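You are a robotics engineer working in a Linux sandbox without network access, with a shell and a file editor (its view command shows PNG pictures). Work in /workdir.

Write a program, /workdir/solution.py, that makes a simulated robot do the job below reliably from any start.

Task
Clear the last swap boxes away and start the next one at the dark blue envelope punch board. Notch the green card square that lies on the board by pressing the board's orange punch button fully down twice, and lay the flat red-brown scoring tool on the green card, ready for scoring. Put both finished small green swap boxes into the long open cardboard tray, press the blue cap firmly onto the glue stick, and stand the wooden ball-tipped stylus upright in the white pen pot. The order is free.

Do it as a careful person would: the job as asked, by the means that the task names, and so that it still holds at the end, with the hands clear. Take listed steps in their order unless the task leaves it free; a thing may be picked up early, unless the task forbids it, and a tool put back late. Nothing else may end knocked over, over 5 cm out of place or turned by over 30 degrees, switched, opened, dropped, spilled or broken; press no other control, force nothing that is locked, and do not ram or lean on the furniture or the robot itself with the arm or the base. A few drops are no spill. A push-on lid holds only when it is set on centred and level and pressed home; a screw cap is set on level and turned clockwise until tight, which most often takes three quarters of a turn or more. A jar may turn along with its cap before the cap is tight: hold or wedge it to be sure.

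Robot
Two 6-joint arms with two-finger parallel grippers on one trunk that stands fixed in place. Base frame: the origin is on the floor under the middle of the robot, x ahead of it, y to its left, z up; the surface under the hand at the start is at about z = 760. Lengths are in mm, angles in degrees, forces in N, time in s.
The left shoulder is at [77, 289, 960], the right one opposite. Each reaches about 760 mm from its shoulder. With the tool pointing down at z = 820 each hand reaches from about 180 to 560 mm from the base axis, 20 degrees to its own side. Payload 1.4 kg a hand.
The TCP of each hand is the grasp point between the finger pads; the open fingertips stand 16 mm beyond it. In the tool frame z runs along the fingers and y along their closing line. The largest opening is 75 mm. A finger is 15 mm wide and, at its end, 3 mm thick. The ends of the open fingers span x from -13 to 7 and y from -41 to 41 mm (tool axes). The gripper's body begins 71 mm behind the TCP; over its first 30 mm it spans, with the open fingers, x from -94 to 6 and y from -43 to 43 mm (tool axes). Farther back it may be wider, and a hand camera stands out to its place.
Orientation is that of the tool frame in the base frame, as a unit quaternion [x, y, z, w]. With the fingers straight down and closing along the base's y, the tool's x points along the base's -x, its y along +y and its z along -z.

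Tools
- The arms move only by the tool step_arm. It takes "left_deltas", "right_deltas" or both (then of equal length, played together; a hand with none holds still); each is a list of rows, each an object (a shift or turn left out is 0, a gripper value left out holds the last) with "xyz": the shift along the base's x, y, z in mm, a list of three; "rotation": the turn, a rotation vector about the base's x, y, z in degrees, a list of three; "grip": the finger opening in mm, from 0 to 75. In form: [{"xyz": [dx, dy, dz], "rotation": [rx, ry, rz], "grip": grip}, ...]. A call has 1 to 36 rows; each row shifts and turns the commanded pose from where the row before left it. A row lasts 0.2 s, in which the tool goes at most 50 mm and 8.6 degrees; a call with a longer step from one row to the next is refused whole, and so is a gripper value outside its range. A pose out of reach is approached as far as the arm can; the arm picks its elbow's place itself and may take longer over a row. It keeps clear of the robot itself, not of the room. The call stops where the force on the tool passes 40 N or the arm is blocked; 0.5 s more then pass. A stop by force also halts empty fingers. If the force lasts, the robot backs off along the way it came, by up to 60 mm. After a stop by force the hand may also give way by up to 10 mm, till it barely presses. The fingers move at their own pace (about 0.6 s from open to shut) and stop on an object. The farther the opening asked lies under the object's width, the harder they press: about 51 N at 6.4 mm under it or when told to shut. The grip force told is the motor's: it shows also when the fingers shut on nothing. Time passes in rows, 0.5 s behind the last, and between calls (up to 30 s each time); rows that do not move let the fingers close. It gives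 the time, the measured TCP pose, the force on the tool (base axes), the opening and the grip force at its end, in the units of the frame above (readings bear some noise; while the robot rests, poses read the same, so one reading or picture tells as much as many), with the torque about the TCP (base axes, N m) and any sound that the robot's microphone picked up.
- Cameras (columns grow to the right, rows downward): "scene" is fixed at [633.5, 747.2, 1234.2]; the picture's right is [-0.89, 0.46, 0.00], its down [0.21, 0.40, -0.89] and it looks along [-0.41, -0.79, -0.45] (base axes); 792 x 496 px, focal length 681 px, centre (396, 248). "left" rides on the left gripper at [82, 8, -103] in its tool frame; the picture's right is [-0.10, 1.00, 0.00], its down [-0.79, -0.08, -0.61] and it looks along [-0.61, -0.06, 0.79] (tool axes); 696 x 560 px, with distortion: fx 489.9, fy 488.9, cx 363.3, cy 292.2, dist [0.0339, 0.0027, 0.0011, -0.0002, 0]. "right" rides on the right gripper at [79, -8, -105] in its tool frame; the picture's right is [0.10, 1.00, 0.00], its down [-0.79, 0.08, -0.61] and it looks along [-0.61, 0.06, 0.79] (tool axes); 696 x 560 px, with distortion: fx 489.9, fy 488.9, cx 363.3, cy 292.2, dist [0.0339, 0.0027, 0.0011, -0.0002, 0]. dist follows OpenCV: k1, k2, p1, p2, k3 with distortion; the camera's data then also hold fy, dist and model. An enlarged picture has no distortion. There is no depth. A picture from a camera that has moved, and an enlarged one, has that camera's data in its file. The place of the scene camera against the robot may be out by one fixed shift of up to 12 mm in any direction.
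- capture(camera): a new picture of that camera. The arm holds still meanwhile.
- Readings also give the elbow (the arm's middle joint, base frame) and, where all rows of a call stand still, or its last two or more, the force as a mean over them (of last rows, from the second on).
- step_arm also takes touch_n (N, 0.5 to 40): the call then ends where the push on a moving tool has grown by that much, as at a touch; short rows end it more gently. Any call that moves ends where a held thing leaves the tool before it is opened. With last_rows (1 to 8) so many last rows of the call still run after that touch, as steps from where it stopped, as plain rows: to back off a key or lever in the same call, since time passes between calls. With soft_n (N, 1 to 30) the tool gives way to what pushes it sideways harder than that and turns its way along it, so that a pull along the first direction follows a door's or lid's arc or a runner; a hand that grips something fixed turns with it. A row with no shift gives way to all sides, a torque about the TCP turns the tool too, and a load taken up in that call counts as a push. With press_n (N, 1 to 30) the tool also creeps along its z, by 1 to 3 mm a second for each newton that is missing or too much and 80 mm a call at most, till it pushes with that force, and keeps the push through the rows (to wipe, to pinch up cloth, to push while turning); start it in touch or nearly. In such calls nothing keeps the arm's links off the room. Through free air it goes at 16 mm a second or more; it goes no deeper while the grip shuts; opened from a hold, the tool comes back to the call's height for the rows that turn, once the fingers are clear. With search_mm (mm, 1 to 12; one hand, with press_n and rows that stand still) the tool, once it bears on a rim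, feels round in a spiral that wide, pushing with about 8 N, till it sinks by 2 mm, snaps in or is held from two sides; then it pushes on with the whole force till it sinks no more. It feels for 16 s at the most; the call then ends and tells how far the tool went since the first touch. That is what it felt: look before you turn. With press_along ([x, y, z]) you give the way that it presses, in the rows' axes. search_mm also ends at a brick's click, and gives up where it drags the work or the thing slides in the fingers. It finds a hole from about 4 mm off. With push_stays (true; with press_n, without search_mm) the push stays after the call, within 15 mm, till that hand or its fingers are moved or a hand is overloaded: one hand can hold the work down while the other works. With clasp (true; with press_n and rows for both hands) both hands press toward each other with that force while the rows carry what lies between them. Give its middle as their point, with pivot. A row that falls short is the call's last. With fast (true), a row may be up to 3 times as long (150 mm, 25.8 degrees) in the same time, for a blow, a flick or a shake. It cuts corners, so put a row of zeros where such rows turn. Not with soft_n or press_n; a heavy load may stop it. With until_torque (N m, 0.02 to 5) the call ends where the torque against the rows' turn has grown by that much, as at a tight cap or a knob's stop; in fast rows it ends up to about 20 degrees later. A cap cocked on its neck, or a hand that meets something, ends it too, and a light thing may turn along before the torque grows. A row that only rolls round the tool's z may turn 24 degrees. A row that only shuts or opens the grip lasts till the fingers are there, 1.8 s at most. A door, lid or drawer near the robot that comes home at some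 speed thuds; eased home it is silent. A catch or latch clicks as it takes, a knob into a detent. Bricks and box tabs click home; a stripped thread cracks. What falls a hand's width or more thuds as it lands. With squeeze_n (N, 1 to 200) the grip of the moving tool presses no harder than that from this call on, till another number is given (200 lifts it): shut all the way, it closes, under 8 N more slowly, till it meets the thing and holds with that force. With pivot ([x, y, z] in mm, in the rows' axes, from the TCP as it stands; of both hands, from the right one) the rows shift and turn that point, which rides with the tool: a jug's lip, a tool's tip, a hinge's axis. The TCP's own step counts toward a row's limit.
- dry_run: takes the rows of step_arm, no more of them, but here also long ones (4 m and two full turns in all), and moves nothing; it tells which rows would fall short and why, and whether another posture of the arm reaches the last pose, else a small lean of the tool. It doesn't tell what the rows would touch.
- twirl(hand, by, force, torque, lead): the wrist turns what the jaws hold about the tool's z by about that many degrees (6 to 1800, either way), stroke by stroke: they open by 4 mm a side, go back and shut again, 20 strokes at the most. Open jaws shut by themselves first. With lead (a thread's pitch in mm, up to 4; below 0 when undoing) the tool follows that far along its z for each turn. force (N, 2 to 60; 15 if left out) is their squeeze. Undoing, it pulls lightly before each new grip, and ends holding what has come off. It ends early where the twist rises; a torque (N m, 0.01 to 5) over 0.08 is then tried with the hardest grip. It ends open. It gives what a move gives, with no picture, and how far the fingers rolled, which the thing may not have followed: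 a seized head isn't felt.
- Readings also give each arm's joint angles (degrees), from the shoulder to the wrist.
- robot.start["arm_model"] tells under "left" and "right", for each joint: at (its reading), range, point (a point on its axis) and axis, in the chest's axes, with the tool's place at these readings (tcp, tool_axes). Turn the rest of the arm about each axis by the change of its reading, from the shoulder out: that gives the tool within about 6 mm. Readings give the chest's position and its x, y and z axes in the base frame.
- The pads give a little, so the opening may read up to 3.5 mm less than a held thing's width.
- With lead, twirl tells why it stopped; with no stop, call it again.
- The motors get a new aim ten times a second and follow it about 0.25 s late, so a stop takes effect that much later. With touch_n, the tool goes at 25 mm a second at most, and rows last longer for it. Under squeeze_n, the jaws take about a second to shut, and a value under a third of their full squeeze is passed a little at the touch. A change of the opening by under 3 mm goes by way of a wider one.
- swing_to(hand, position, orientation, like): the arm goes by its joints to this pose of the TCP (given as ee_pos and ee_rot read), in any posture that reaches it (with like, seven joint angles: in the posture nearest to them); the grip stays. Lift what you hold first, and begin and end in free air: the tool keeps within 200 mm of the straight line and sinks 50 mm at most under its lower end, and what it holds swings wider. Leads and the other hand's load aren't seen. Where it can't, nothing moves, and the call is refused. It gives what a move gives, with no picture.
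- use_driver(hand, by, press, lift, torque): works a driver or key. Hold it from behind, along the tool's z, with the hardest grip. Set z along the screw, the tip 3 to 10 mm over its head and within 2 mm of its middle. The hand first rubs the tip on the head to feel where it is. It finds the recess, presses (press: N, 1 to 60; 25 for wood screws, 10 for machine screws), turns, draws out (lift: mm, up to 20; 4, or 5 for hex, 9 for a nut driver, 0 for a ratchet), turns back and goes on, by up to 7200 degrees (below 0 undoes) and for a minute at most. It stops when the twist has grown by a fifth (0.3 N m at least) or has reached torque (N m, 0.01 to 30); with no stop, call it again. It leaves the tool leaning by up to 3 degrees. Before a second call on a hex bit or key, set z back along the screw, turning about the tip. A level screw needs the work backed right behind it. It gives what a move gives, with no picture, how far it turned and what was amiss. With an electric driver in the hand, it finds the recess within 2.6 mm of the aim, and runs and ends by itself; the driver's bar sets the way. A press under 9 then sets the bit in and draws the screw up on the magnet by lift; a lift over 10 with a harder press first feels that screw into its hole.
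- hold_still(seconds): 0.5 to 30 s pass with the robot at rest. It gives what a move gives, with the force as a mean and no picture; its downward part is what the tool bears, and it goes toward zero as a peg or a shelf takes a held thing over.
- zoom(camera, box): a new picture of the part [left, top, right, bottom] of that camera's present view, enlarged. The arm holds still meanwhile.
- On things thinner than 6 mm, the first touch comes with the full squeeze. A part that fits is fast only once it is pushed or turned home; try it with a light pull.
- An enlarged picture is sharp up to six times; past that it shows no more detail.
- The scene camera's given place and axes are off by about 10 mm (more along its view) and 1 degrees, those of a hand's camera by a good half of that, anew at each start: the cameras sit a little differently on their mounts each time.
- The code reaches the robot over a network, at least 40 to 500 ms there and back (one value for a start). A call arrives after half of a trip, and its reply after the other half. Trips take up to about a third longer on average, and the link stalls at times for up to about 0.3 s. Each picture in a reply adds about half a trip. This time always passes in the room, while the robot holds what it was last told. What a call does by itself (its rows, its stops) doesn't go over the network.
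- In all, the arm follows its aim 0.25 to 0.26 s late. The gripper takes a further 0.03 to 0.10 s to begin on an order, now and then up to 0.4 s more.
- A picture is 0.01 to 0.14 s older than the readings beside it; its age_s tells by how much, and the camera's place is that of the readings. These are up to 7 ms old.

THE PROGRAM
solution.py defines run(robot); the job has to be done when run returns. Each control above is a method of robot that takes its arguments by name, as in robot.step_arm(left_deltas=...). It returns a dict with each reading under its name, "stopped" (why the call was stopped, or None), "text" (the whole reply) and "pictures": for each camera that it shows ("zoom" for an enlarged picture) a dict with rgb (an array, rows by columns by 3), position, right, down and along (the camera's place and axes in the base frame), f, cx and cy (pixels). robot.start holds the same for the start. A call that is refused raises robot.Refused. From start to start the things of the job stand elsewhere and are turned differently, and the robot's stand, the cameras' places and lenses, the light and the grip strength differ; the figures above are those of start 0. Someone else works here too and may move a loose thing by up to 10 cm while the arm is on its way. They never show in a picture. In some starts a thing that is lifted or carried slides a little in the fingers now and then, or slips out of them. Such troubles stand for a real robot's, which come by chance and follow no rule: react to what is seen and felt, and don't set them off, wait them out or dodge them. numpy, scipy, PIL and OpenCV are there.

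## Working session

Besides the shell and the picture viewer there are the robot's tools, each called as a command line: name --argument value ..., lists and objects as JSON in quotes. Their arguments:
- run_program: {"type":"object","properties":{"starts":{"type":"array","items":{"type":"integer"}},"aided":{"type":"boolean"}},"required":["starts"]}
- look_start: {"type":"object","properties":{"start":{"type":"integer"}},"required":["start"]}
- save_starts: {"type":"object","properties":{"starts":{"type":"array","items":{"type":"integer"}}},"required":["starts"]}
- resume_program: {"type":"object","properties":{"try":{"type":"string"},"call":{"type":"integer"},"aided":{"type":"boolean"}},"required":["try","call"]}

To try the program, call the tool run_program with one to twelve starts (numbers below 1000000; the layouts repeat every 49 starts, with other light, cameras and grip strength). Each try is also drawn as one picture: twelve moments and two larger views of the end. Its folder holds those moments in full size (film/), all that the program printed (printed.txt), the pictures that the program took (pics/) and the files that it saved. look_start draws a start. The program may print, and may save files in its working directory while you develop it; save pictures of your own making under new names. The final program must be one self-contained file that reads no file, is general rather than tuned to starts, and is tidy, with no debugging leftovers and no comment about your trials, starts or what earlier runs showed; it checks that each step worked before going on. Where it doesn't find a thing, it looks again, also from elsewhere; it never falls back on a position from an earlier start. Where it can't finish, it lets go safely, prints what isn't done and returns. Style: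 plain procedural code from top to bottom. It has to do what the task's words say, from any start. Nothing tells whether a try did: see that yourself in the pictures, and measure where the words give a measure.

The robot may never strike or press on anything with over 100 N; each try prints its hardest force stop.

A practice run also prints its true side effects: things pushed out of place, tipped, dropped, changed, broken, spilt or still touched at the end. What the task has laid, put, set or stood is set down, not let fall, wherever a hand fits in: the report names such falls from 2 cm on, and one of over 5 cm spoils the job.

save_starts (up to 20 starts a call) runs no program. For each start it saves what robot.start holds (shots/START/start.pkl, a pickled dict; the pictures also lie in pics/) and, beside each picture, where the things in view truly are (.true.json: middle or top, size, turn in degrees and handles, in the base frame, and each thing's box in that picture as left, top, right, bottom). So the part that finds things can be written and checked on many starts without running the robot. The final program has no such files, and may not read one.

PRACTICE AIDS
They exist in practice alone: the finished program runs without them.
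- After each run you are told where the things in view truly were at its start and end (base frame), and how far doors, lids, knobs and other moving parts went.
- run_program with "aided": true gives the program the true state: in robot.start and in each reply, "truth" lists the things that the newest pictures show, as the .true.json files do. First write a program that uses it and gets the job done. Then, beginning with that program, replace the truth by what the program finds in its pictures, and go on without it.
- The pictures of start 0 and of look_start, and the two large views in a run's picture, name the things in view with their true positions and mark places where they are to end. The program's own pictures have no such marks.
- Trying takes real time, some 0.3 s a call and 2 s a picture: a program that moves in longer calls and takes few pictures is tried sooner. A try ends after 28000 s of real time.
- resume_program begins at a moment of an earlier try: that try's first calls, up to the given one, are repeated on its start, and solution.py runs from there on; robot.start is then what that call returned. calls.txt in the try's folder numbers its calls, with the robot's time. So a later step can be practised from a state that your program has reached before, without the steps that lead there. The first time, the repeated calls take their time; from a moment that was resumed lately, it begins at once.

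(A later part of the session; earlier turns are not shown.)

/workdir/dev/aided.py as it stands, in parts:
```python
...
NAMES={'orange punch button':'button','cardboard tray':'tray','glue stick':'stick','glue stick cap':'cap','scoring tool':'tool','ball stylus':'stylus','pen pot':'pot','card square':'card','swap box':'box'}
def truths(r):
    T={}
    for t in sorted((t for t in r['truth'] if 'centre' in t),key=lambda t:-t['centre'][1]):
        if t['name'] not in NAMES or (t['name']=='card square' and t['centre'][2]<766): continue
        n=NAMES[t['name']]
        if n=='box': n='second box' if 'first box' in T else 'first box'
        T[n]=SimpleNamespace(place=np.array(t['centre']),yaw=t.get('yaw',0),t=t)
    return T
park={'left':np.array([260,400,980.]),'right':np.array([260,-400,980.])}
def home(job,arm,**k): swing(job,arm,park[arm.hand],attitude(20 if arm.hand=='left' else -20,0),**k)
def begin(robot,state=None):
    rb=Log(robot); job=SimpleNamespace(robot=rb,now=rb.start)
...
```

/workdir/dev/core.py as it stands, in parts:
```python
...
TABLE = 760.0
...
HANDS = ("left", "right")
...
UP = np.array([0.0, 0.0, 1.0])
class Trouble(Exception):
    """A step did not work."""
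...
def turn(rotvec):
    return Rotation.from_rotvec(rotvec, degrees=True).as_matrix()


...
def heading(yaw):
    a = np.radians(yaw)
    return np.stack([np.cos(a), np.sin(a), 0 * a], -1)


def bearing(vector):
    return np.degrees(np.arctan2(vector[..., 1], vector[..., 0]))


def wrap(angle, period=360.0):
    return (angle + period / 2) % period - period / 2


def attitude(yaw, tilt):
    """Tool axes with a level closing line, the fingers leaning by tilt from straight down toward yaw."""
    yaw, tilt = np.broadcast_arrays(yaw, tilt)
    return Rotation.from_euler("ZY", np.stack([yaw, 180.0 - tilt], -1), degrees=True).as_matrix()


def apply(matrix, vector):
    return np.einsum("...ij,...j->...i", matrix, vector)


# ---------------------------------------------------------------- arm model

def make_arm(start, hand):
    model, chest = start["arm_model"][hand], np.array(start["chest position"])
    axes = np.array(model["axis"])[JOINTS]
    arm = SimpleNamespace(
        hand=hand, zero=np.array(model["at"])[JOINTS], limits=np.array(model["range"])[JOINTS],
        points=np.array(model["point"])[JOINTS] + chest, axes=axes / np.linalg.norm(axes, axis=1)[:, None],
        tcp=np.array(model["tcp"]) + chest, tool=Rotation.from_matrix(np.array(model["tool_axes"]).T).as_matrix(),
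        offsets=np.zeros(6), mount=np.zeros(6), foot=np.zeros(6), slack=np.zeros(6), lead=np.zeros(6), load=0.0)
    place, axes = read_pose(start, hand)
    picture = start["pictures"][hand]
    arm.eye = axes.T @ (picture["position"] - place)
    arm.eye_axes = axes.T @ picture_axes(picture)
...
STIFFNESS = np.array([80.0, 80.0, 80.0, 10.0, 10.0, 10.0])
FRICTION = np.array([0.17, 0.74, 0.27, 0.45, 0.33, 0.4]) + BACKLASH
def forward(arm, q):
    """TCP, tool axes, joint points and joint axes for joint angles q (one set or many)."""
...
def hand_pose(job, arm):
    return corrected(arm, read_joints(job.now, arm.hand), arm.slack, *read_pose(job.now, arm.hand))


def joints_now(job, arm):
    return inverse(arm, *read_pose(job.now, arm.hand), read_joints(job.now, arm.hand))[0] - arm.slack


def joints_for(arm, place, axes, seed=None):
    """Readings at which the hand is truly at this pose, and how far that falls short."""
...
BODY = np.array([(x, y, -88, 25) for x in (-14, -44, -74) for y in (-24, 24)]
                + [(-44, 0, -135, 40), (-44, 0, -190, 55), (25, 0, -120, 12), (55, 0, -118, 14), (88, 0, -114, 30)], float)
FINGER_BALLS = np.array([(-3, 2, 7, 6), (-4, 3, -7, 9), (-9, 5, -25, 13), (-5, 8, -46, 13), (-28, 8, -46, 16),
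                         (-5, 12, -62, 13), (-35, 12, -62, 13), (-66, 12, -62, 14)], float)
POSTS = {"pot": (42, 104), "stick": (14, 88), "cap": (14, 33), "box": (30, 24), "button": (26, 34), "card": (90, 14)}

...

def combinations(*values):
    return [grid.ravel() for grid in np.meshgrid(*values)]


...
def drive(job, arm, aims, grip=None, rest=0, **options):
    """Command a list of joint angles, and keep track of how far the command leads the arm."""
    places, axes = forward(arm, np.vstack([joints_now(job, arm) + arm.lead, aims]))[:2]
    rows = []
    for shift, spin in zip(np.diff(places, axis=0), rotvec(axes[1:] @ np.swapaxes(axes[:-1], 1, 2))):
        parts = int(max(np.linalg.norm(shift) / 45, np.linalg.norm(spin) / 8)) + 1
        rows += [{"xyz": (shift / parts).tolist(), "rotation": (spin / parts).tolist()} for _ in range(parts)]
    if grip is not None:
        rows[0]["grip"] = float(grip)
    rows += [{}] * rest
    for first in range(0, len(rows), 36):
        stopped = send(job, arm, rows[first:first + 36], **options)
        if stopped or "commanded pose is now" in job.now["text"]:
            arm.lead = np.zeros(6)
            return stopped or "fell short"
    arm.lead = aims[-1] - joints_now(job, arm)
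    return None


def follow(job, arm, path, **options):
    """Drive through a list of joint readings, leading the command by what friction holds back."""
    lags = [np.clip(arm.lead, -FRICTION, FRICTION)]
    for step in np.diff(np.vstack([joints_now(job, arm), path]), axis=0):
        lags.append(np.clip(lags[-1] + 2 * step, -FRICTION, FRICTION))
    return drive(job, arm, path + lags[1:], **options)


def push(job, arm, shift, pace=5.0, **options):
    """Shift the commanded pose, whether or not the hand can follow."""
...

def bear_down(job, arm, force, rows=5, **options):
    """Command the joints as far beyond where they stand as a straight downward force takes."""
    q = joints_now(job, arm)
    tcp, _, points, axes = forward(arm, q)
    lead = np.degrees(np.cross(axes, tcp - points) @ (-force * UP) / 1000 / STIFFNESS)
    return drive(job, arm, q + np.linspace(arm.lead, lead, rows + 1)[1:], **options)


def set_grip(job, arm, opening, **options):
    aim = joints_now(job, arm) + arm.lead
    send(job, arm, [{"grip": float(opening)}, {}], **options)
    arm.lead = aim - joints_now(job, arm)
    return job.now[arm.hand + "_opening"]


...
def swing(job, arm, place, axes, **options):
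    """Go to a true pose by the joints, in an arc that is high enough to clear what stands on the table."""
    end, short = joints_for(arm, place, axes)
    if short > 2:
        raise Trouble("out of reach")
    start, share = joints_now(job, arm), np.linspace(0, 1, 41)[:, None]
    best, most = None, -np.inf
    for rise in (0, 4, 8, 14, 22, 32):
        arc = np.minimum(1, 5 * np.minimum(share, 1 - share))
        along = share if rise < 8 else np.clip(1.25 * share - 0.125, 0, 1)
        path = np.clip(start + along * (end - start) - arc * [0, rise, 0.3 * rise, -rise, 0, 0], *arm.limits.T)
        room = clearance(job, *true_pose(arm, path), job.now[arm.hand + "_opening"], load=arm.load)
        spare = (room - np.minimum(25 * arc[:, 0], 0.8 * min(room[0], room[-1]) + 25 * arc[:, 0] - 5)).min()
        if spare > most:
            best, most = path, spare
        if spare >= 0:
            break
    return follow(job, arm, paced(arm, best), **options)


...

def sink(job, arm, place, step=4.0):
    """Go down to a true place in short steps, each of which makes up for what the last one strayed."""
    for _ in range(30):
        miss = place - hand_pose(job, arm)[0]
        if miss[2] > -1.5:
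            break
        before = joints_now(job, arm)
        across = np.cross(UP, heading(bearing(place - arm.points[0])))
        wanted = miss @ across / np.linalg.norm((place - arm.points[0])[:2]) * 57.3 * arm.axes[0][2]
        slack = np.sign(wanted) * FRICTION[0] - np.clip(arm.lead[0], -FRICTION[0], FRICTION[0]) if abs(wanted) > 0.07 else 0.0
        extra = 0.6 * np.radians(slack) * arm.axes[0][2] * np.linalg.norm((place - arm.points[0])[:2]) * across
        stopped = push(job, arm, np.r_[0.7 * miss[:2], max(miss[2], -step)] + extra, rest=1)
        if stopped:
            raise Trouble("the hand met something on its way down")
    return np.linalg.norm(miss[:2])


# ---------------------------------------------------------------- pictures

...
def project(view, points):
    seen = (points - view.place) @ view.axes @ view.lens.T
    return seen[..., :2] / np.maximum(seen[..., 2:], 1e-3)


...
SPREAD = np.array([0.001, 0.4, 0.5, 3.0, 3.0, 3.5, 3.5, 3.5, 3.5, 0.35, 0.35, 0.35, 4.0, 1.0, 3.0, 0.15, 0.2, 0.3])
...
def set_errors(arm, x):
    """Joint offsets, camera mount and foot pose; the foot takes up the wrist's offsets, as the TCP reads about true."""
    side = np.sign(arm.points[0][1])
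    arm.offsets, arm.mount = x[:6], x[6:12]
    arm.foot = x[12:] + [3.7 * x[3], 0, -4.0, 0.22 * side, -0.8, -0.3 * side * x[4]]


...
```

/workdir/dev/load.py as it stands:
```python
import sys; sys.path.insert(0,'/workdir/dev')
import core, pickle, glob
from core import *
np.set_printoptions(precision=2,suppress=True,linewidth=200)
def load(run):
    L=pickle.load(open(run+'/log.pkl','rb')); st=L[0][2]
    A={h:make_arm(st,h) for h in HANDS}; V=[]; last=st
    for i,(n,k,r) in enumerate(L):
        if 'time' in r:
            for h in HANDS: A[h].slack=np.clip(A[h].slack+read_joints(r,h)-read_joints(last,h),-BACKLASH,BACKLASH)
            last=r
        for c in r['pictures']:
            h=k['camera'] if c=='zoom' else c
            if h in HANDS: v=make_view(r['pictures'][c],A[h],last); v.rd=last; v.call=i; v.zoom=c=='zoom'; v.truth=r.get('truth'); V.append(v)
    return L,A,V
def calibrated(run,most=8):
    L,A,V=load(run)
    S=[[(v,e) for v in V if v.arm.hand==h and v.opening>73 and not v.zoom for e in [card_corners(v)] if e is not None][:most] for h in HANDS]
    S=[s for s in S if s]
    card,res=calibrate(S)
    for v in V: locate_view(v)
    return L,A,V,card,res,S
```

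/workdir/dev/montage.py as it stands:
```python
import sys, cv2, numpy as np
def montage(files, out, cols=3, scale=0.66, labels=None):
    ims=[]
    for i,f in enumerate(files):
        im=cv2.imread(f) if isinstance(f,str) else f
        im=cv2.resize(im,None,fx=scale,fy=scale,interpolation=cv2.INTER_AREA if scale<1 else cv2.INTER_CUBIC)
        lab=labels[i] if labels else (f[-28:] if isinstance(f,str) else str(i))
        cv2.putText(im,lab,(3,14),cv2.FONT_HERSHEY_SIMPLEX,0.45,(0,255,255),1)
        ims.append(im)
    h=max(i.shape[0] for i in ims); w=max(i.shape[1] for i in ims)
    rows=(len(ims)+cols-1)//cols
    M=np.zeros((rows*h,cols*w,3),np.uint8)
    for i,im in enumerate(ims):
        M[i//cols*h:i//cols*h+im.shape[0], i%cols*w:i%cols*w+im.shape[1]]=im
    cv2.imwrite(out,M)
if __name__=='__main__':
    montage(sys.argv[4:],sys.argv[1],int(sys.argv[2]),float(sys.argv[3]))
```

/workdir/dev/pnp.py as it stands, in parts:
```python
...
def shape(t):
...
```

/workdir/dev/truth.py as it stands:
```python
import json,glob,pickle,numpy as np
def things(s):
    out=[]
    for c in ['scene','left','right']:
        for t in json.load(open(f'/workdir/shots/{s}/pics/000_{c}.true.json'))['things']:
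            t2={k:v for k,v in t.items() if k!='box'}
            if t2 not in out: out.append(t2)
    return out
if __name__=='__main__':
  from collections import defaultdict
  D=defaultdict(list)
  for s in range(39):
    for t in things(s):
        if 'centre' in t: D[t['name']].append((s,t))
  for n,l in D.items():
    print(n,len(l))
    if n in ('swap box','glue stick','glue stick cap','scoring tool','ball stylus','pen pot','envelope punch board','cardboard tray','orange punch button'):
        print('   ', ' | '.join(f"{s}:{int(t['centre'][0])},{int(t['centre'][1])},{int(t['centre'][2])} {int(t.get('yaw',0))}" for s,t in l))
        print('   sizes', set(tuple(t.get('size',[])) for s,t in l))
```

```bash
cd /workdir; cp dev/core.py dev/core_old.py; python3 - <<'E'
import re
s=open('dev/core.py').read()
a=s.index('POSTS = {'); b=s.index('def combinations')
s=s[:a]+'''POSTS = {"pot": (42, 108), "stick": (14, 88), "cap": (14, 29), "box": (30, 20), "button": (24, 22), "card": (90, 6)}


def obstacles(job, skip):
    """The known things as upright cylinders: x, y, radius, top. What is skipped stays as a rim, if it has one."""
    posts = [(*arm.points[0][:2], 55.0, 1010.0) for arm in job.arms.values()] + job.clutter
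    for name, thing in job.things.items():
        kind = name.split()[-1]
        if kind in POSTS and name not in skip:
            posts.append((*thing.place[:2], POSTS[kind][0], thing.place[2] + POSTS[kind][1]))
        elif kind in RIMS:
            posts += [(x, y, 2.0, z) for x, y, z in placed(RIMS[kind], thing)]
    return np.array(posts)


def placed(points, thing):
    return thing.place + points @ turn(thing.yaw * UP).T


def clearance(job, places, axes, opening, skip=(), load=0.0):
    """How far the hand, with a load of that radius, stays from the table, the stand and the known things."""
    fingers = FINGER_BALLS + [0, opening / 2, 0, 0]
    balls = np.vstack([BODY, fingers, fingers * [1, -1, 1, 1], [0, 0, 10, load]])
    middles = places[:, None] + np.einsum("nij,bj->nbi", axes, balls[:, :3])
    gaps = np.linalg.norm(np.maximum(np.abs(middles) - STAND, 0), axis=-1)
    for x, y, radius, top in obstacles(job, skip):
        aside, above = np.hypot(middles[..., 0] - x, middles[..., 1] - y) - radius, middles[..., 2] - top
        gaps = np.minimum(gaps, np.hypot(np.maximum(aside, 0), np.maximum(above, 0)) + np.minimum(np.maximum(aside, above), 0))
    return np.minimum((gaps - balls[:, 3]).min(1), (middles[:, :len(BODY), 2] - BODY[:, 3] - TABLE - 5).min(1))


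def stance(thing, ways):
    """Hand poses from ways, which are rows of TCP, yaw and tilt in the frame of a thing."""
    return placed(ways[..., :3], thing), attitude(thing.yaw + ways[..., 3], ways[..., 4])


def rate(job, arm, name, ways, opening, hover=HOVER):
    """Score ways to work at a thing by the room that they leave the hand and the joints; -inf where one will not do."""
    rows, back = np.unique(ways.reshape(-1, 5).round(1), axis=0, return_inverse=True)
    places, axes = stance(job.things[name], rows)
    room, ease = np.minimum(clearance(job, places, axes, opening, [name]), 15), np.zeros(len(rows))
    for rise in (hover, 0):
        live = np.flatnonzero(room > 1)
        if len(live):
            q, short = joints_for(arm, places[live] + rise * UP, axes[live])
            spare = np.minimum(q - arm.limits[:, 0] - KEEP_OFF[0], arm.limits[:, 1] - q - KEEP_OFF[1]).min(1)
            room[live] = np.minimum(room[live], np.where(short < 0.5, 1.5 * spare, -1))
            ease[live] = -np.abs(q - [0, 0, 100, 0, 90, 0]) @ [0, 0, 0.03, 0, 0.05, 0.02]
    return np.where(room > 1, room + ease - 0.06 * np.abs(rows[:, 4]), -np.inf)[back.ravel()].reshape(ways.shape[:-1])


'''+s[b:]
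s=s.replace('''def combinations(*values):
    return [grid.ravel() for grid in np.meshgrid(*values)]
''','')
s=s.replace('''def apply(matrix, vector):
    return np.einsum("...ij,...j->...i", matrix, vector)
''','''def apply(matrix, vector):
    return np.einsum("...ij,...j->...i", matrix, vector)


def combinations(*values):
    return [grid.ravel() for grid in np.meshgrid(*values)]


def circle(radius, z, count=36):
    return radius * heading(np.arange(count) * 360 / count) + z * UP


def rectangle(length, width, z, step=1000.0):
    """Points round a level rectangle: its corners, and more at about that step."""
    corners = np.array([(1, 1, 1), (-1, 1, 1), (-1, -1, 1), (1, -1, 1), (1, 1, 1)]) * [length / 2, width / 2, z]
    return np.vstack([np.linspace(a, b, int(np.linalg.norm(b - a) / step) + 1, endpoint=False) for a, b in zip(corners, corners[1:])])
''')
s=s.replace('POSTS = {','''STAND = np.array([140, 410, TABLE + 100])
KEEP_OFF = np.array([[0, 0, 38, 0, 10, 0], [0, 0, 8, 0, 10, 0]])
HOVER = 60.0
RIMS = {"tray": rectangle(197, 127, 28, 10), "pot": circle(39, 98, 24)}
POSTS = {''')
# drive raises
s=s.replace('''            arm.lead = np.zeros(6)
            return stopped or "fell short"
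    arm.lead = aims[-1] - joints_now(job, arm)
    return None
''','''            arm.lead = np.zeros(6)
            raise Trouble(stopped or "the arm fell short of its aim")
    arm.lead = aims[-1] - joints_now(job, arm)
''')
s=s.replace('return drive(','drive(').replace('return follow(','follow(')
a=s.index('def bear_down'); b=s.index('def set_grip')
s=s[:a]+'''def bear(job, arm, force, rows=4, **options):
    """Command the joints as far beyond where they stand as it takes to press with this force."""
    q = joints_now(job, arm)
    tcp, _, points, axes = forward(arm, q)
    lead = np.degrees(np.cross(axes, tcp - points) @ force / 1000 / STIFFNESS)
    drive(job, arm, q + np.linspace(arm.lead, lead, rows + 1)[1:], **options)


'''+s[b:]
a=s.index('def sink('); b=s.index('# ---------------------------------------------------------------- pictures')
s=s[:a]+'''def sink(job, arm, place, step=4.0, give=5.0):
    """Go down to a true place in short steps that make up for straying, or till the hand bears on something.

    Gives the height that is left.
    """
    radius = np.linalg.norm((place - arm.points[0])[:2])
    across = np.cross(UP, heading(bearing(place - arm.points[0]))) * arm.axes[0][2]
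    miss, lag = place - hand_pose(job, arm)[0], 0.0
    for _ in range(40):
        if miss[2] > -1.5 or lag > give:
            break
        stuck = np.sign(miss @ across) * FRICTION[0] - np.clip(arm.lead[0], -FRICTION[0], FRICTION[0])
        nudge = 0.6 * np.radians(stuck) * radius * across * (abs(miss @ across) > 0.0012 * radius)
        drop, before = min(-miss[2], step), miss[2]
        push(job, arm, np.r_[0.7 * miss[:2], -drop] + nudge, rest=1)
        miss = place - hand_pose(job, arm)[0]
        lag = max(0.0, lag + drop - (miss[2] - before) - 0.5)
    return -miss[2]


'''+s[b:]
open('dev/core.py','w').write(s)
E
cat > dev/steps.py <<'E'
from core import *
import sight


# ---------------------------------------------------------------- ways to hold things

def tips_at(spot, yaw, tilt, gap, depth):
    """Ways with the fingertips a gap above a thing's foot, and the pads at that depth beyond the TCP over the spot."""
    yaw, tilt = np.broadcast_arrays(yaw, tilt)
    sin, cos = np.sin(np.radians(tilt))[..., None], np.cos(np.radians(tilt))[..., None]
    place = spot - (depth * sin + 2 * cos) * heading(yaw) + (gap + 16 * cos + 7.5 * np.abs(sin)) * UP
    return np.concatenate([place, yaw[..., None], tilt[..., None]], -1)


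ROUND = np.arange(0, 360, 10.0)
AHEAD = np.array([1.0, 0.0, 0.0])


def box_grips(job, name):
    return tips_at(0, *combinations(np.arange(0, 360, 90.0), np.arange(0, 46, 3.0)), 4, 9)


def box_drops(job, name, grips):
    """Into either half of the tray, or into the half that the other box has left free."""
    tray, other = job.things["tray"], job.things.get(other_box(name))
    sides = [-np.sign((other.place - tray.place) @ heading(tray.yaw))] if other and in_tray(job, other) else [-1, 1]
    side, yaw = combinations(sides, ROUND)
    return tips_at(45 * side[:, None] * AHEAD + 4 * UP, yaw, grips[:, 4:], 4, 9)


def tool_grips(job, name):
    along, yaw, tilt = combinations([0.0], [0.0, 180.0], np.arange(-12, 31, 3.0))
    return tips_at(along[:, None] * AHEAD, yaw, tilt, 0, 13)


def tool_drops(job, name, grips):
    """Onto the card, more or less along the ruler that bears the button."""
    card = job.things["card"]
    ruler = bearing(job.things["button"].place - card.place) - card.yaw
    yaw = ruler + np.r_[60:121:10, 240:301:10]
    return tips_at(-4 * heading(ruler), yaw, grips[:, 4:], 0, 13)


def stylus_grips(job, name):
    along, yaw, tilt = combinations([-38.0, 38.0], [0.0, 180.0], np.arange(-24, 43, 3.0))
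    return tips_at(along[:, None] * AHEAD, yaw, tilt, 0, 11)


def stylus_drops(job, name, grips):
    """With the free end on the middle of the pot's floor, and the held end leaning a little away from the hand."""
    end = -np.sign(grips[:, :1])
    forwards = end * np.cos(np.radians(grips[:, 3:4]))
    foot = apply(np.swapaxes(attitude(grips[:, 3], grips[:, 4]), 1, 2), 54 * end * AHEAD + 4.5 * UP - grips[:, :3])
    yaw, tilt = np.broadcast_arrays(ROUND, grips[:, 4:] - 78 * forwards)
    axes = attitude(yaw.ravel(), tilt.ravel()).reshape(yaw.shape + (3, 3))
    return np.concatenate([6 * UP - apply(axes, foot[:, None]), yaw[..., None], tilt[..., None]], -1)


def cap_grips(job, name):
    return tips_at(0, *combinations(ROUND, np.arange(0, 46, 3.0)), 9, 7)


def cap_drops(job, name, grips):
    return tips_at(CAP_SEAT * UP, ROUND, grips[:, 4:], 9, 7)


CAP_SEAT = 60.0
HANDLING = {
    "box": SimpleNamespace(grips=box_grips, drops=box_drops, goal="tray", squeeze=20, spare=21, hover=HOVER, load=35),
    "tool": SimpleNamespace(grips=tool_grips, drops=tool_drops, goal="card", squeeze=30, spare=20, hover=HOVER, load=25),
    "stylus": SimpleNamespace(grips=stylus_grips, drops=stylus_drops, goal="pot", squeeze=30, spare=18, hover=115, load=90),
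    "cap": SimpleNamespace(grips=cap_grips, drops=cap_drops, goal="stick", squeeze=40, spare=20, hover=45, load=25),
}


def other_box(name):
    return "second box" if name == "first box" else "first box"


def in_tray(job, thing):
    tray = job.things["tray"]
    return (np.abs((thing.place - tray.place) @ turn(tray.yaw * UP))[:2] < [90, 60]).all()


def width_in(name, grips):
    """How wide a thing is between the fingers."""
    length, width = {"box": (54, 36), "tool": (114, 18), "stylus": (108, 9), "cap": (25.5, 25.5)}[name.split()[-1]]
    return np.where(np.abs(wrap(grips[..., 3], 180)) < 45, width, length)


def best_grip(job, name):
    """The arm and the way to take a thing that suit both where it lies and where it is to go."""
    how, best = HANDLING[name.split()[-1]], (-np.inf, None, None)
    every = how.grips(job, name)
    for arm in job.arms.values():
        for width in np.unique(width_in(name, every)):
            grips = every[width_in(name, every) == width]
            scores = rate(job, arm, name, grips, width + how.spare)
            grips, scores = grips[scores > -np.inf], scores[scores > -np.inf]
            if len(grips):
                scores += rate(job, arm, how.goal, how.drops(job, name, grips), width + 12, how.hover).max(1)
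                best = max(best, (scores.max(), arm, grips[scores.argmax()]), key=lambda way: way[0])
    if best[1] is None:
        raise Trouble("no hand has room for the " + name)
    return best[1:]


def best_way(job, arms, name, ways, opening, hover=HOVER):
    scores = np.array([rate(job, arm, name, ways, opening, hover) for arm in arms])
    if scores.max() == -np.inf:
        raise Trouble("no hand has room at the " + name)
    arm, way = np.unravel_index(scores.argmax(), scores.shape)
    return arms[arm], ways[way]
E
cat > dev/sight.py <<'E'
E
cat > dev/t_plan.py <<'E'
import sys,pickle,time; sys.path.insert(0,'/workdir/dev')
from steps import *
from truth import things
from aided import truths
import core
rng=np.random.default_rng(int(sys.argv[1]))
for s in map(int,sys.argv[2:]) if sys.argv[2:] else range(39):
    st=pickle.load(open(f'/workdir/shots/{s}/start.pkl','rb')); job=SimpleNamespace(arms={h:make_arm(st,h) for h in HANDS})
    job.things=truths({'truth':things(s)}); job.clutter=job.things.pop('clutter')
    for a in job.arms.values(): set_errors(a,rng.normal(size=18)*SPREAD)
    out=[]; t0=time.time()
    for n in ('first box','second box','cap','stylus','tool'):
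        try:
            arm,g=best_grip(job,n); how=HANDLING[n.split()[-1]]; w=width_in(n,g)
            _,d=best_way(job,[arm],how.goal,how.drops(job,n,g[None])[0],w+12,how.hover)
            out.append('%s %s y%4d t%3d %4.0f >y%4d t%3d %3.0f'%(n[:3],arm.hand[0],wrap(g[3]+job.things[n].yaw),g[4],rate(job,arm,n,g,w+how.spare),wrap(d[3]+job.things[how.goal].yaw),d[4],rate(job,arm,how.goal,d,w+12,how.hover)))
            if 'box' in n: job.things[n].place=placed(np.array([45*np.sign(d[0]),0,4]),job.things['tray'])
        except (Trouble,KeyError) as e: out.append('%s FAIL %s'%(n[:3],e))
    print(s,*out,'%.0fs'%(time.time()-t0),sep='|')
E
python3 - <<'E'
s=open('/workdir/dev/aided.py').read()
a=s.index('def truths'); b=s.index('park={')
s=s[:a]+'''def truths(r):
    T={'clutter':[]}
    for t in sorted((t for t in r['truth'] if 'centre' in t),key=lambda t:-t['centre'][1]):
        if t['name']=='circle punch': T['clutter']=[(t['centre'][0]+dx,t['centre'][1]+dy,25,822) for dx in (-30,0,30) for dy in (0,-109)]
        if t['name'] not in NAMES or (t['name']=='card square' and t['centre'][2]<766): continue
        n=NAMES[t['name']]; p=np.array(t['centre']); yaw=t.get('yaw',0)
        p[2]={'button':768.7,'card':768.7}.get(n) or t['foot_top_z'][0]
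        if n=='box': n='second box' if 'first box' in T else 'first box'
        T[n]=SimpleNamespace(place=p,yaw=yaw,t=t)
    return T
'''+s[b:]
open('/workdir/dev/aided.py','w').write(s)
E
python3 dev/t_plan.py 1
```

```text
0|fir l y   0 t 18   10 >y  12 t 18  13|sec l y   0 t 27   11 >y  42 t 27  10|cap r y -10 t 30   12 >y  20 t 30  12|sty r y -15 t -6   14 >y  10 t 72  -1|too r y  64 t 15   11 >y  60 t 15  13|6s
1|fir l y  90 t  0   12 >y   8 t  0  14|sec l y   0 t 18   12 >y   8 t 18  12|cap l y -20 t 39   10 >y -30 t 39  12|sty r y -28 t-12   14 >y  20 t 66   6|too r y 134 t  0   12 >y  60 t  0  14|7s
2|fir l y  90 t  0   12 >y  -1 t  0  14|sec l y   0 t 21   12 >y -51 t 21  11|cap r y -10 t 30   11 >y  30 t 30  12|sty r y  14 t 39    9 >y 120 t-39   6|too r y -44 t  0   13 >y  60 t  0  14|4s
3|fir l y  90 t  0   12 >y  29 t  0  15|sec l y   0 t 15   12 >y  49 t 15  12|cap l y -20 t 39   11 >y -30 t 39  12|sty r y  -5 t-15    0 >y  22 t 63   7|too l y -84 t  6   13 >y -60 t  6  14|7s
4|fir l y   0 t 21   10 >y  26 t 21  13|sec l y   0 t 27   12 >y  36 t 27  12|cap l y -20 t 42    9 >y -20 t 42  11|sty r y  37 t 39    9 >y 143 t-39   6|too l y -80 t 18   12 >y -60 t 18  13|5s
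5|fir l y   0 t 12   10 >y  22 t 12  14|sec l y   0 t 18   12 >y  12 t 18  13|cap l y -20 t 36   11 >y -20 t 36  12|sty r y -36 t-15   13 >y  30 t 63   7|too r y  45 t 12   13 >y  60 t 12  13|6s
6|fir l y   0 t 24   10 >y  35 t 24  11|sec l y   0 t 30   11 >y -35 t 30  10|cap r y -10 t 42    8 >y  30 t 42  11|sty r y  86 t-15   11 >y  20 t 63   7|too r y -20 t  6   13 >y  60 t  6  13|4s
7|fir l y   0 t 24   10 >y  22 t 24  13|sec l y   0 t 30   11 >y  12 t 30  12|cap r y   0 t 39   11 >y  30 t 39  11|sty r y  35 t 39    9 >y -82 t-39   6|too r y  54 t  3   13 >y  60 t  3  14|3s
8|fir l y  90 t  0   12 >y   3 t  0  14|sec l y   0 t 15   12 >y -17 t 15  12|cap r y  20 t 33   12 >y  30 t 33  12|sty FAIL no hand has room for the stylus|too r y-100 t -3   11 >y  70 t -3  13|4s
9|fir l y  90 t  0   12 >y   9 t  0  15|sec l y   0 t 18   12 >y -41 t 18  12|cap r y  10 t 33   12 >y  30 t 33  12|sty FAIL no hand has room for the stylus|too r y 104 t  0   13 >y  60 t  0  14|5s
10|fir l y  90 t  0   10 >y   9 t  0  14|sec l y   0 t 18   12 >y -41 t 18  10|cap r y -10 t 30   11 >y  30 t 30  12|sty r y  89 t-24   11 >y  20 t 54   8|too r y  99 t  0   12 >y  60 t  0  14|6s
11|fir l y -90 t  0   13 >y  19 t  0  14|sec l y   0 t  3   13 >y   9 t  3  13|cap r y -10 t 27   11 >y  30 t 27  12|sty r y -15 t-24   12 >y  20 t 54   7|too r y  68 t 15   11 >y  60 t 15  14|4s
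12|fir l y  90 t  0    9 >y   1 t  0  14|sec l y   0 t 18   12 >y -49 t 18  10|cap r y -10 t 36   10 >y  30 t 36  12|sty r y  19 t-12   14 >y  20 t 66   6|too r y -53 t  0   12 >y  60 t  0  14|4s
13|fir l y   0 t 15   10 >y   5 t 15  13|sec l y   0 t 21   12 >y  35 t 21  11|cap r y   0 t 36   11 >y  40 t 36  11|sty FAIL no hand has room for the stylus|too r y  50 t 24   11 >y  60 t 24  13|3s
14|fir l y  90 t  0   12 >y  11 t  0  14|sec l y   0 t 21   12 >y  21 t 21  11|cap r y -10 t 30   11 >y  30 t 30  12|sty r y  14 t 39    9 >y -90 t-39   6|too r y-117 t-12    0 >y 100 t-12  12|4s
15|fir l y   0 t 21   10 >y  17 t 21  13|sec l y   0 t 27   12 >y   7 t 27  11|cap r y -10 t 42    8 >y  30 t 42  11|sty r y  13 t 39   10 >y 120 t-39   5|too r y  58 t 12   12 >y  60 t 12  13|3s
16|fir l y   0 t 24   10 >y -13 t 24  12|sec l y   0 t 30   11 >y  57 t 30  10|cap r y -10 t 42    8 >y  30 t 42  11|sty r y -60 t 36    7 >y 120 t-42   3|too r y -19 t  3   14 >y  80 t  3  13|3s
17|fir l y -90 t  0   13 >y  -5 t  0  14|sec l y  90 t  0   12 >y  15 t  0  14|cap l y -20 t 30   11 >y -30 t 30  12|sty r y  31 t 39    9 >y 130 t-39   6|too r y  59 t 30   10 >y  60 t 30  12|6s
18|fir l y   0 t 12   10 >y  14 t 12  13|sec l y   0 t 15   12 >y  54 t 15  11|cap l y -20 t 33   11 >y -30 t 33  12|sty r y -28 t-24   13 >y  30 t 54   8|too r y  22 t  9   13 >y  60 t  9  13|5s
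19|fir l y   0 t 12   10 >y -23 t 12  13|sec l y   0 t 15   12 >y  57 t 15  12|cap l y -20 t 36   11 >y -20 t 36  12|sty r y 115 t-12   11 >y  30 t 66   6|too r y -23 t-12   12 >y -60 t-12   7|6s
20|fir l y   0 t 21   10 >y   0 t 21  13|sec l y   0 t 27   11 >y  10 t 27  12|cap r y -10 t 45    5 >y  30 t 45  11|sty r y  34 t 39   10 >y -90 t-39   5|too r y  86 t  9   12 >y  60 t  9  13|5s
21|fir l y  90 t  0   12 >y   2 t  0  14|sec l y   0 t 18   12 >y -48 t 18  10|cap l y -20 t 39   10 >y -30 t 39  12|sty r y  46 t 39    9 >y -90 t-39   5|too r y  12 t -9   13 >y -60 t -9  11|6s
22|fir l y   0 t 15   10 >y -11 t 15  13|sec l y   0 t 24   11 >y -61 t 24  10|cap r y   0 t 30   12 >y  30 t 30  12|sty r y-120 t-21   10 >y  18 t 57   7|too r y   5 t  0    4 >y  60 t  0  14|6s
23|fir l y   0 t 15   11 >y  -5 t 15  13|sec l y   0 t 18   12 >y  75 t 18  12|cap l y -20 t 36   11 >y -20 t 36  12|sty r y  36 t-18   13 >y  30 t 60   7|too r y -21 t -6   13 >y -60 t -6  11|5s
24|fir l y  90 t  0   12 >y  26 t  0  15|sec l y  90 t  0   12 >y  26 t  0  14|cap r y -10 t 30   11 >y  30 t 30  12|sty r y   2 t-21   12 >y  20 t 57   7|too r y-100 t  0   12 >y  60 t  0  14|6s
25|fir l y   0 t 21   10 >y  16 t 21  12|sec l y   0 t 27   11 >y  26 t 27  10|cap r y -10 t 45    6 >y  30 t 45  11|sty r y -52 t-15   13 >y  20 t 63   7|too r y   2 t  9   13 >y  60 t  9  13|4s
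26|fir l y   0 t 27   10 >y  24 t 27  12|sec l y   0 t 30   12 >y  44 t 30  10|cap r y  10 t 45    8 >y  40 t 45  10|sty r y  42 t 39    9 >y -80 t-39   6|too l y -84 t  6   13 >y -60 t  6  14|4s
27|fir l y   0 t 21   10 >y  -4 t 21  13|sec l y   0 t 30   11 >y  46 t 30   9|cap r y  10 t 39   12 >y  30 t 39  11|sty r y  -9 t 39   11 >y 119 t-39   5|too r y 125 t  0   12 >y  60 t  0  14|4s
28|fir l y -90 t  0   12 >y  10 t  0  14|sec l y   0 t 15   12 >y -20 t 15  11|cap r y  30 t 33   12 >y  40 t 33  12|sty r y -43 t-12   10 >y  70 t 66   2|too r y -82 t-12   10 >y 120 t-12  12|6s
29|fir l y -90 t  0   12 >y  -7 t  0  14|sec l y   0 t  9   13 >y -57 t  9  11|cap r y -10 t 21   12 >y  30 t 21  12|sty r y-123 t-21    9 >y  30 t 57   7|too r y  76 t 24   10 >y  60 t 24  13|7s
30|fir l y   0 t 24   10 >y   6 t 24  13|sec l y   0 t 30   11 >y   6 t 30  12|cap r y  40 t 42   11 >y  30 t 42  11|sty r y  13 t 39   11 >y -74 t-39   6|too r y  13 t 15   13 >y  60 t 15  13|4s
31|fir l y -90 t  0   13 >y   4 t  0  14|sec l y  90 t  0   12 >y  14 t  0  14|cap l y -20 t 33   11 >y -30 t 33  12|sty r y  25 t -3    6 >y  30 t 75  -4|too r y  45 t -6   13 >y  60 t -6  13|6s
32|fir l y -90 t  0   12 >y  20 t  0  14|sec l y   0 t  6   13 >y  20 t  6  13|cap l y -20 t 27   12 >y -30 t 27  12|sty r y-126 t-18   10 >y  30 t 60   7|too r y  19 t  0    9 >y 100 t  0  13|7s
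33|fir l y  90 t  0   12 >y  22 t  0  14|sec l y   0 t 18   12 >y  42 t 18  11|cap l y -20 t 39   11 >y -30 t 39  12|sty FAIL no hand has room for the stylus|too r y  29 t -3   14 >y 100 t -3  13|5s
34|fir l y  90 t  0   12 >y  16 t  0  14|sec l y   0 t 15   12 >y  56 t 15  10|cap r y  10 t 33   12 >y  30 t 33  12|sty r y  44 t 39    9 >y 113 t-39   6|too r y  84 t  0   13 >y  60 t  0  14|4s
35|fir l y   0 t 12   10 >y  14 t 12  13|sec l y   0 t 15   12 >y  54 t 15  11|cap l y -20 t 36   11 >y -20 t 36  12|sty r y  12 t -9   13 >y  26 t 69   2|too r y  31 t -3   14 >y -60 t -3  12|6s
36|fir l y  90 t  0   12 >y -12 t  0  14|sec l y   0 t 21   12 >y -52 t 21  10|cap r y -10 t 30   11 >y  30 t 30  12|sty r y -47 t 39   10 >y 120 t-39   6|too r y -53 t  0   13 >y  60 t  0  14|4s
37|fir l y   0 t 27   10 >y  20 t 27  13|sec l y   0 t 30   11 >y  20 t 30  12|cap l y -20 t 45    0 >y -20 t 45  11|sty r y  70 t-12   12 >y  30 t 66   6|too r y -25 t -3   14 >y -60 t -3  12|3s
38|fir l y -90 t  0   12 >y  13 t  0  14|sec l y  90 t  0   12 >y  23 t  0  14|cap r y -10 t 21   12 >y  40 t 21  12|sty FAIL no hand has room for the stylus|too r y -16 t  0   -1 >y  70 t  0  14|6s
```

```bash
cd /workdir; python3 - <<'E'
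import sys; sys.path.insert(0,'dev')
from load import *
from truth import things
from montage import montage
ims=[]
for run,s in (('runs/007_start4',4),('runs/007_start5',5),('runs/007_start8',8),('runs/007_start11',11)):
    L,A,V=load(run)
    for name in ('ball stylus','scoring tool'):
        t=[t for t in things(s) if t['name']==name][0]; c=np.array(t['centre']); best=None
        for v in V:
            px=project(v,c); d=np.linalg.norm(c-v.place)
            if 90<px[0]<600 and 90<px[1]<470 and v.free[int(px[1]),int(px[0])] and (c-v.place)@v.axes[:,2]>0 and (best is None or d<best[0]): best=(d,v,px)
        if best:
            d,v,px=best; x,y=px.astype(int); print(run,name,d)
            ims.append(cv2.getRectSubPix(v.rgb,(240,240),(float(x),float(y)))[...,::-1].copy())
montage(ims,'view/m1.png',4,1.3)
E
```

```text
runs/007_start4 ball stylus 236.1368685097341
runs/007_start4 scoring tool 301.9460017715141
runs/007_start5 ball stylus 236.34265350367778
runs/007_start5 scoring tool 320.847692484135
runs/007_start8 ball stylus 234.6597705880864
runs/007_start8 scoring tool 318.7571424409594
runs/007_start11 ball stylus 237.91754327064857
runs/007_start11 scoring tool 287.45190494761334
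```

View /workdir/view/m1.png

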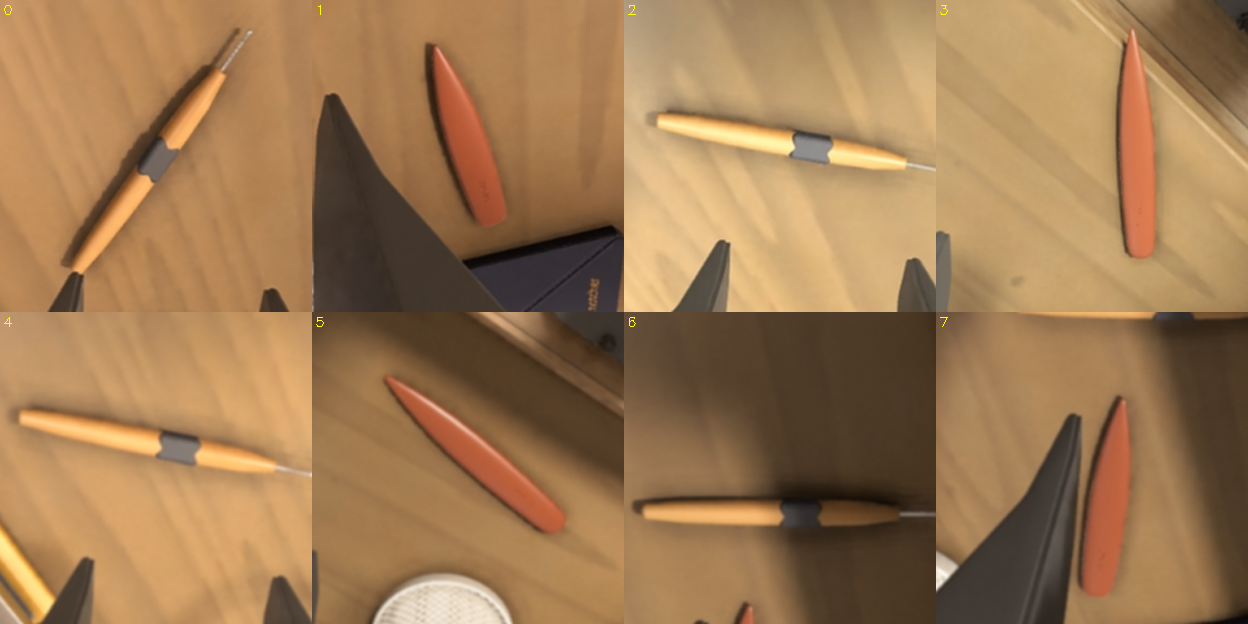

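```bash
cd /workdir; python3 - <<'E'
s=open('dev/core.py').read()
a=s.index('def attitude'); b=s.index('def apply')
s=s[:a]+'''def attitude(yaw, tilt, roll=0.0):
    """Tool axes with the fingers leaning by tilt from straight down toward yaw, and by roll to the side of it."""
    angles = np.stack(np.broadcast_arrays(yaw, roll, 180.0 - tilt), -1)
    return Rotation.from_euler("ZXY", angles.reshape(-1, 3), degrees=True).as_matrix().reshape(angles.shape + (3,))


'''+s[b:]
a=s.index('def stance'); b=s.index('def rate')
s=s[:a]+'''def make_ways(place, yaw, tilt, roll=0.0, liking=0.0):
    """Ways to work at a thing: rows of the TCP, yaw, tilt and roll in its frame, and of how well each is liked."""
    return np.stack(np.broadcast_arrays(*np.moveaxis(place, -1, 0), yaw, tilt, roll, liking), -1)


def stance(thing, ways):
    return placed(ways[..., :3], thing), attitude(thing.yaw + ways[..., 3], ways[..., 4], ways[..., 5])


'''+s[b:]
s=s.replace("ways.reshape(-1, 5).round(1)","ways.reshape(-1, 7).round(1)")
s=s.replace("""    return np.where(room > 1, room + ease - 0.06 * np.abs(rows[:, 4]), -np.inf)[back.ravel()].reshape(ways.shape[:-1])""",
"""    scores = np.where(room > 1, room + ease - np.abs(rows[:, 4:6]) @ [0.06, 0.4] + rows[:, 6], -np.inf)
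    return scores[back.ravel()].reshape(ways.shape[:-1])""")
s=s.replace("(88, 0, -114, 30)","(88, 0, -114, 27)")
open('dev/core.py','w').write(s)
s=open('dev/steps.py').read()
a=s.index('def tips_at'); b=s.index('CAP_SEAT = ')
s=s[:a]+'''def tips_at(spot, yaw, tilt, roll, gap, depth, liking=0.0):
    """Ways with the fingertips a gap above a spot, and the pads at that depth beyond the TCP straight over it."""
    axes = attitude(yaw, tilt, roll)
    pads = apply(axes, np.array([-2.0, 0.0, depth])) * [1, 1, 0]
    lowest = np.abs(axes[..., 2, :]) @ [7.5, 8.0, 16.0]
    return make_ways(spot - pads + (gap + lowest)[..., None] * UP, yaw, tilt, roll, liking)


ROUND = np.arange(0, 360, 10.0)
ROLLS = [-14.0, -7.0, 0.0, 7.0, 14.0]
AHEAD = np.array([1.0, 0.0, 0.0])


def box_grips():
    return tips_at(0, *combinations(np.arange(0, 360, 90.0), np.arange(0, 46, 3.0), 0), 4, 9)


def box_drops(job, name, grips):
    """Into either half of the tray, or into the half that the other box has left free."""
    tray, other = job.things["tray"], job.things.get(other_box(name))
    sides = [-np.sign((other.place - tray.place) @ heading(tray.yaw))] if other and in_tray(job, other) else [-1, 1]
    side, yaw = combinations(sides, ROUND)
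    return tips_at(45 * side[:, None] * AHEAD + 4 * UP, yaw, grips[:, 4:5], 0, 4, 9)


def tool_grips():
    return tips_at(-5 * AHEAD, *combinations([0.0, 180.0], np.arange(-12, 31, 3.0), ROLLS), 0, 13)


def tool_drops(job, name, grips):
    """Onto the card, more or less along the ruler that bears the button."""
    card = job.things["card"]
    ruler = bearing(job.things["button"].place - card.place) - card.yaw
    return tips_at(-4 * heading(ruler), ruler + np.r_[60:121:10, 240:301:10], grips[:, 4:5], grips[:, 5:6], 0, 13)


def stylus_grips():
    along, yaw, tilt, roll = combinations([-40.0, 27.0], [0.0, 180.0], np.arange(-24, 43, 6.0), ROLLS)
    return tips_at(along[:, None] * AHEAD, yaw, tilt, roll, 0, 11, -3.0 * (along > 0))


def stylus_drops(job, name, grips):
    """With the free end near the middle of the pot's floor, and the held end leaning a little away from the hand."""
    end = -np.sign(grips[:, :1])
    foot = apply(np.swapaxes(attitude(*grips[:, 3:6].T), 1, 2), 54 * end * AHEAD + 4.5 * UP - grips[:, :3])
    foot[:, 1] = 0
    yaw, lean, gap = combinations(ROUND[::2], [10.0, 20.0], [2.0, 9.0, 16.0])
    forwards = end * np.cos(np.radians(grips[:, 3:4]))
    tilt = grips[:, 4:5] - (90 - lean) * forwards
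    spot = (4 + gap)[:, None] * UP + (0.5 * lean * forwards)[..., None] * heading(yaw)
    return make_ways(spot - apply(attitude(yaw, tilt), foot.round()[:, None]), yaw, tilt, 0, -0.3 * (lean + gap))


def cap_grips():
    return tips_at(0, *combinations(ROUND, np.arange(0, 49, 3.0), 0), 9, 7)


def cap_drops(job, name, grips):
    return tips_at(CAP_SEAT * UP, ROUND, grips[:, 4:5], 0, 9, 7)


'''+s[b:]
s=s.replace("how.grips(job, name)","how.grips").replace("grips=box_grips","grips=box_grips()").replace("grips=tool_grips","grips=tool_grips()").replace("grips=stylus_grips","grips=stylus_grips()").replace("grips=cap_grips","grips=cap_grips()")
s=s.replace("spare=18","spare=14").replace("squeeze=30, spare=20","squeeze=30, spare=16")
open('dev/steps.py','w').write(s)
s=open('dev/t_plan.py').read()
s=s.replace("for n in ('first box','second box','cap','stylus','tool'):","for n in os.environ.get('N','first box,second box,cap,stylus,tool').split(','):").replace("import sys,","import os,sys,")
s=s.replace("'%s %s y%4d t%3d %4.0f >y%4d t%3d %3.0f'%(n[:3],arm.hand[0],wrap(g[3]+job.things[n].yaw),g[4],","'%s %s x%3d y%4d t%3d r%3d %3.0f >y%4d t%3d %3.0f'%(n[:3],arm.hand[0],g[0],wrap(g[3]+job.things[n].yaw),g[4],g[5],")
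open('dev/t_plan.py','w').write(s)
E
N=stylus,tool python3 dev/t_plan.py 1
```

```text
0|sty r x-39 y -15 t -6 r  0  14 >y  30 t 74  -0|too r x-10 y  64 t 15 r  0  11 >y  60 t 15  13|5s
1|sty r x 28 y -28 t-18 r  0  10 >y  30 t 62   1|too r x -2 y 134 t  0 r  0  12 >y  60 t  0  14|6s
2|sty r x-36 y  14 t  6 r  0  13 >y  10 t 76  -3|too r x -2 y -44 t  0 r  0  13 >y  60 t  0  14|4s
3|sty r x-42 y  -5 t-24 r  7   6 >y  12 t 56   6|too l x  0 y -84 t  9 r  0  13 >y -60 t  9  14|6s
4|sty r x 35 y  37 t 36 r  0   7 >y -97 t-34  -2|too l x-10 y -80 t 18 r  0  12 >y -60 t 18  13|4s
5|sty r x-42 y -36 t-24 r  0  12 >y  30 t 56   7|too r x  0 y  45 t 12 r  0  13 >y  60 t 12  13|6s
6|sty r x-42 y  86 t-24 r  0  10 >y  30 t 56   7|too r x -1 y -20 t  6 r  0  13 >y  60 t  6  13|7s
7|sty r x-48 y  35 t 36 r  0  10 >y 128 t-44   3|too r x -2 y  54 t  3 r  0  13 >y  60 t  3  14|5s
8|sty r x-36 y -36 t  6 r  0   9 >y -21 t 76  -7|too r x -6 y-100 t -3 r  0  11 >y  70 t -3  13|3s
9|sty r x-45 y  95 t 18 r-14  -8 >y -90 t-62  -5|too r x -7 y 104 t  0 r  0  13 >y  60 t  0  14|3s
10|sty r x-42 y -91 t-24 r  0  10 >y  30 t 56   6|too r x -2 y  99 t  0 r  0  12 >y  60 t  0  14|9s
11|sty r x-42 y -15 t-24 r  0  12 >y  30 t 56   6|too l x-10 y-112 t 15 r  0  12 >y -60 t 15  13|4s
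12|sty r x 28 y  19 t-18 r  0  10 >y  30 t 62   1|too r x -2 y -53 t  0 r  0  12 >y  60 t  0  14|5s
13|sty r x 28 y  21 t-18 r 14  -4 >y  22 t 62   1|too r x  2 y  50 t 27 r  0  11 >y  60 t 27  13|4s
14|sty r x-36 y  14 t  6 r  0  10 >y  10 t 76  -3|too r x  3 y  63 t 30 r -7   2 >y  60 t 30   9|3s
15|sty r x-48 y  13 t 36 r  0  10 >y 130 t-44   2|too r x -9 y  58 t  9 r  0  13 >y  60 t  9  13|5s
16|sty r x-36 y -60 t  6 r  7   8 >y  30 t 76  -2|too r x -7 y -19 t  3 r  0  13 >y  80 t  3  13|6s
17|sty r x-48 y  31 t 36 r  0  10 >y 130 t-44   3|too r x-12 y  59 t 27 r  0  10 >y  60 t 27  13|4s
18|sty r x 29 y -28 t-24 r  0   9 >y  30 t 56   3|too r x -9 y  22 t  9 r  0  13 >y  60 t  9  13|6s
19|sty r x-40 y 115 t-12 r  0  11 >y  30 t 68   4|too l x -2 y -23 t  3 r -7   9 >y -60 t  3  11|8s
20|sty r x-48 y  34 t 36 r  0  10 >y 130 t-44   2|too r x -7 y  86 t  3 r  0  13 >y 120 t  3  12|5s
21|sty r x 35 y  46 t 36 r  0   7 >y -90 t-34  -2|too r x -3 y  12 t -3 r  0  14 >y 120 t -3  12|4s
22|sty r x-42 y-120 t-24 r  0  10 >y   8 t 56   6|too r x -2 y   5 t  3 r  0   2 >y  60 t  3  14|6s
23|sty r x-41 y  36 t-18 r  0  13 >y  30 t 62   6|too r x -3 y -21 t -3 r  0  13 >y -60 t -3  12|5s
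24|sty r x-41 y   2 t-18 r  0  13 >y  30 t 62   5|too r x -7 y-100 t  0 r  0  12 >y  60 t  0  14|5s
25|sty r x-42 y -52 t-24 r  0  12 >y  10 t 56   7|too r x  0 y   2 t  9 r  0  13 >y  60 t  9  13|8s
26|sty r x-48 y  42 t 36 r  0   9 >y -80 t-44   3|too l x -1 y -84 t  6 r  0  13 >y -60 t  6  14|6s
27|sty r x-38 y  -9 t  0 r 14   8 >y  -1 t 80  -1|too r x -2 y 125 t  0 r  0  12 >y  60 t  0  14|4s
28|sty r x 27 y -43 t-12 r  0  10 >y  60 t 58  -5|too r x -5 y -82 t -9 r  0  11 >y 110 t -9  12|3s
29|sty r x-42 y-123 t-24 r  0   9 >y  20 t 56   6|too r x-11 y  76 t 21 r  0  10 >y  60 t 21  13|6s
30|sty r x-48 y  13 t 36 r  0  11 >y -84 t-44   2|too r x  0 y  13 t 18 r  0  12 >y  60 t 18  13|4s
31|sty r x-36 y  25 t  6 r  0  13 >y -10 t 76  -5|too r x -5 y  45 t -6 r  0  13 >y  60 t -6  13|4s
32|sty r x-42 y-126 t-24 r  0   9 >y  30 t 56   7|too r x -2 y  19 t  3 r  0   9 >y  60 t  3  13|6s
33|sty r x-48 y  -7 t 42 r 14  -3 >y 128 t-38   5|too r x -2 y  29 t  0 r  0  14 >y  60 t  0  14|3s
34|sty r x-48 y  44 t 36 r  0   9 >y -77 t-44   3|too r x -2 y  84 t  0 r  0  13 >y  60 t  0  14|5s
35|sty r x-47 y  12 t 30 r  0  11 >y -94 t-50   0|too r x -2 y  31 t  0 r  0  14 >y -60 t  0  11|5s
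36|sty r x 35 y -47 t 36 r  0   7 >y -90 t-34  -1|too r x -2 y -53 t  0 r  0  13 >y  60 t  0  14|4s
37|sty r x-40 y  70 t-12 r  0  12 >y  30 t 68   4|too r x -6 y -25 t -3 r  0  13 >y -60 t -3  12|8s
38|sty FAIL no hand has room for the stylus|too r x -7 y -16 t  0 r  0   1 >y  70 t  0  14|2s
```

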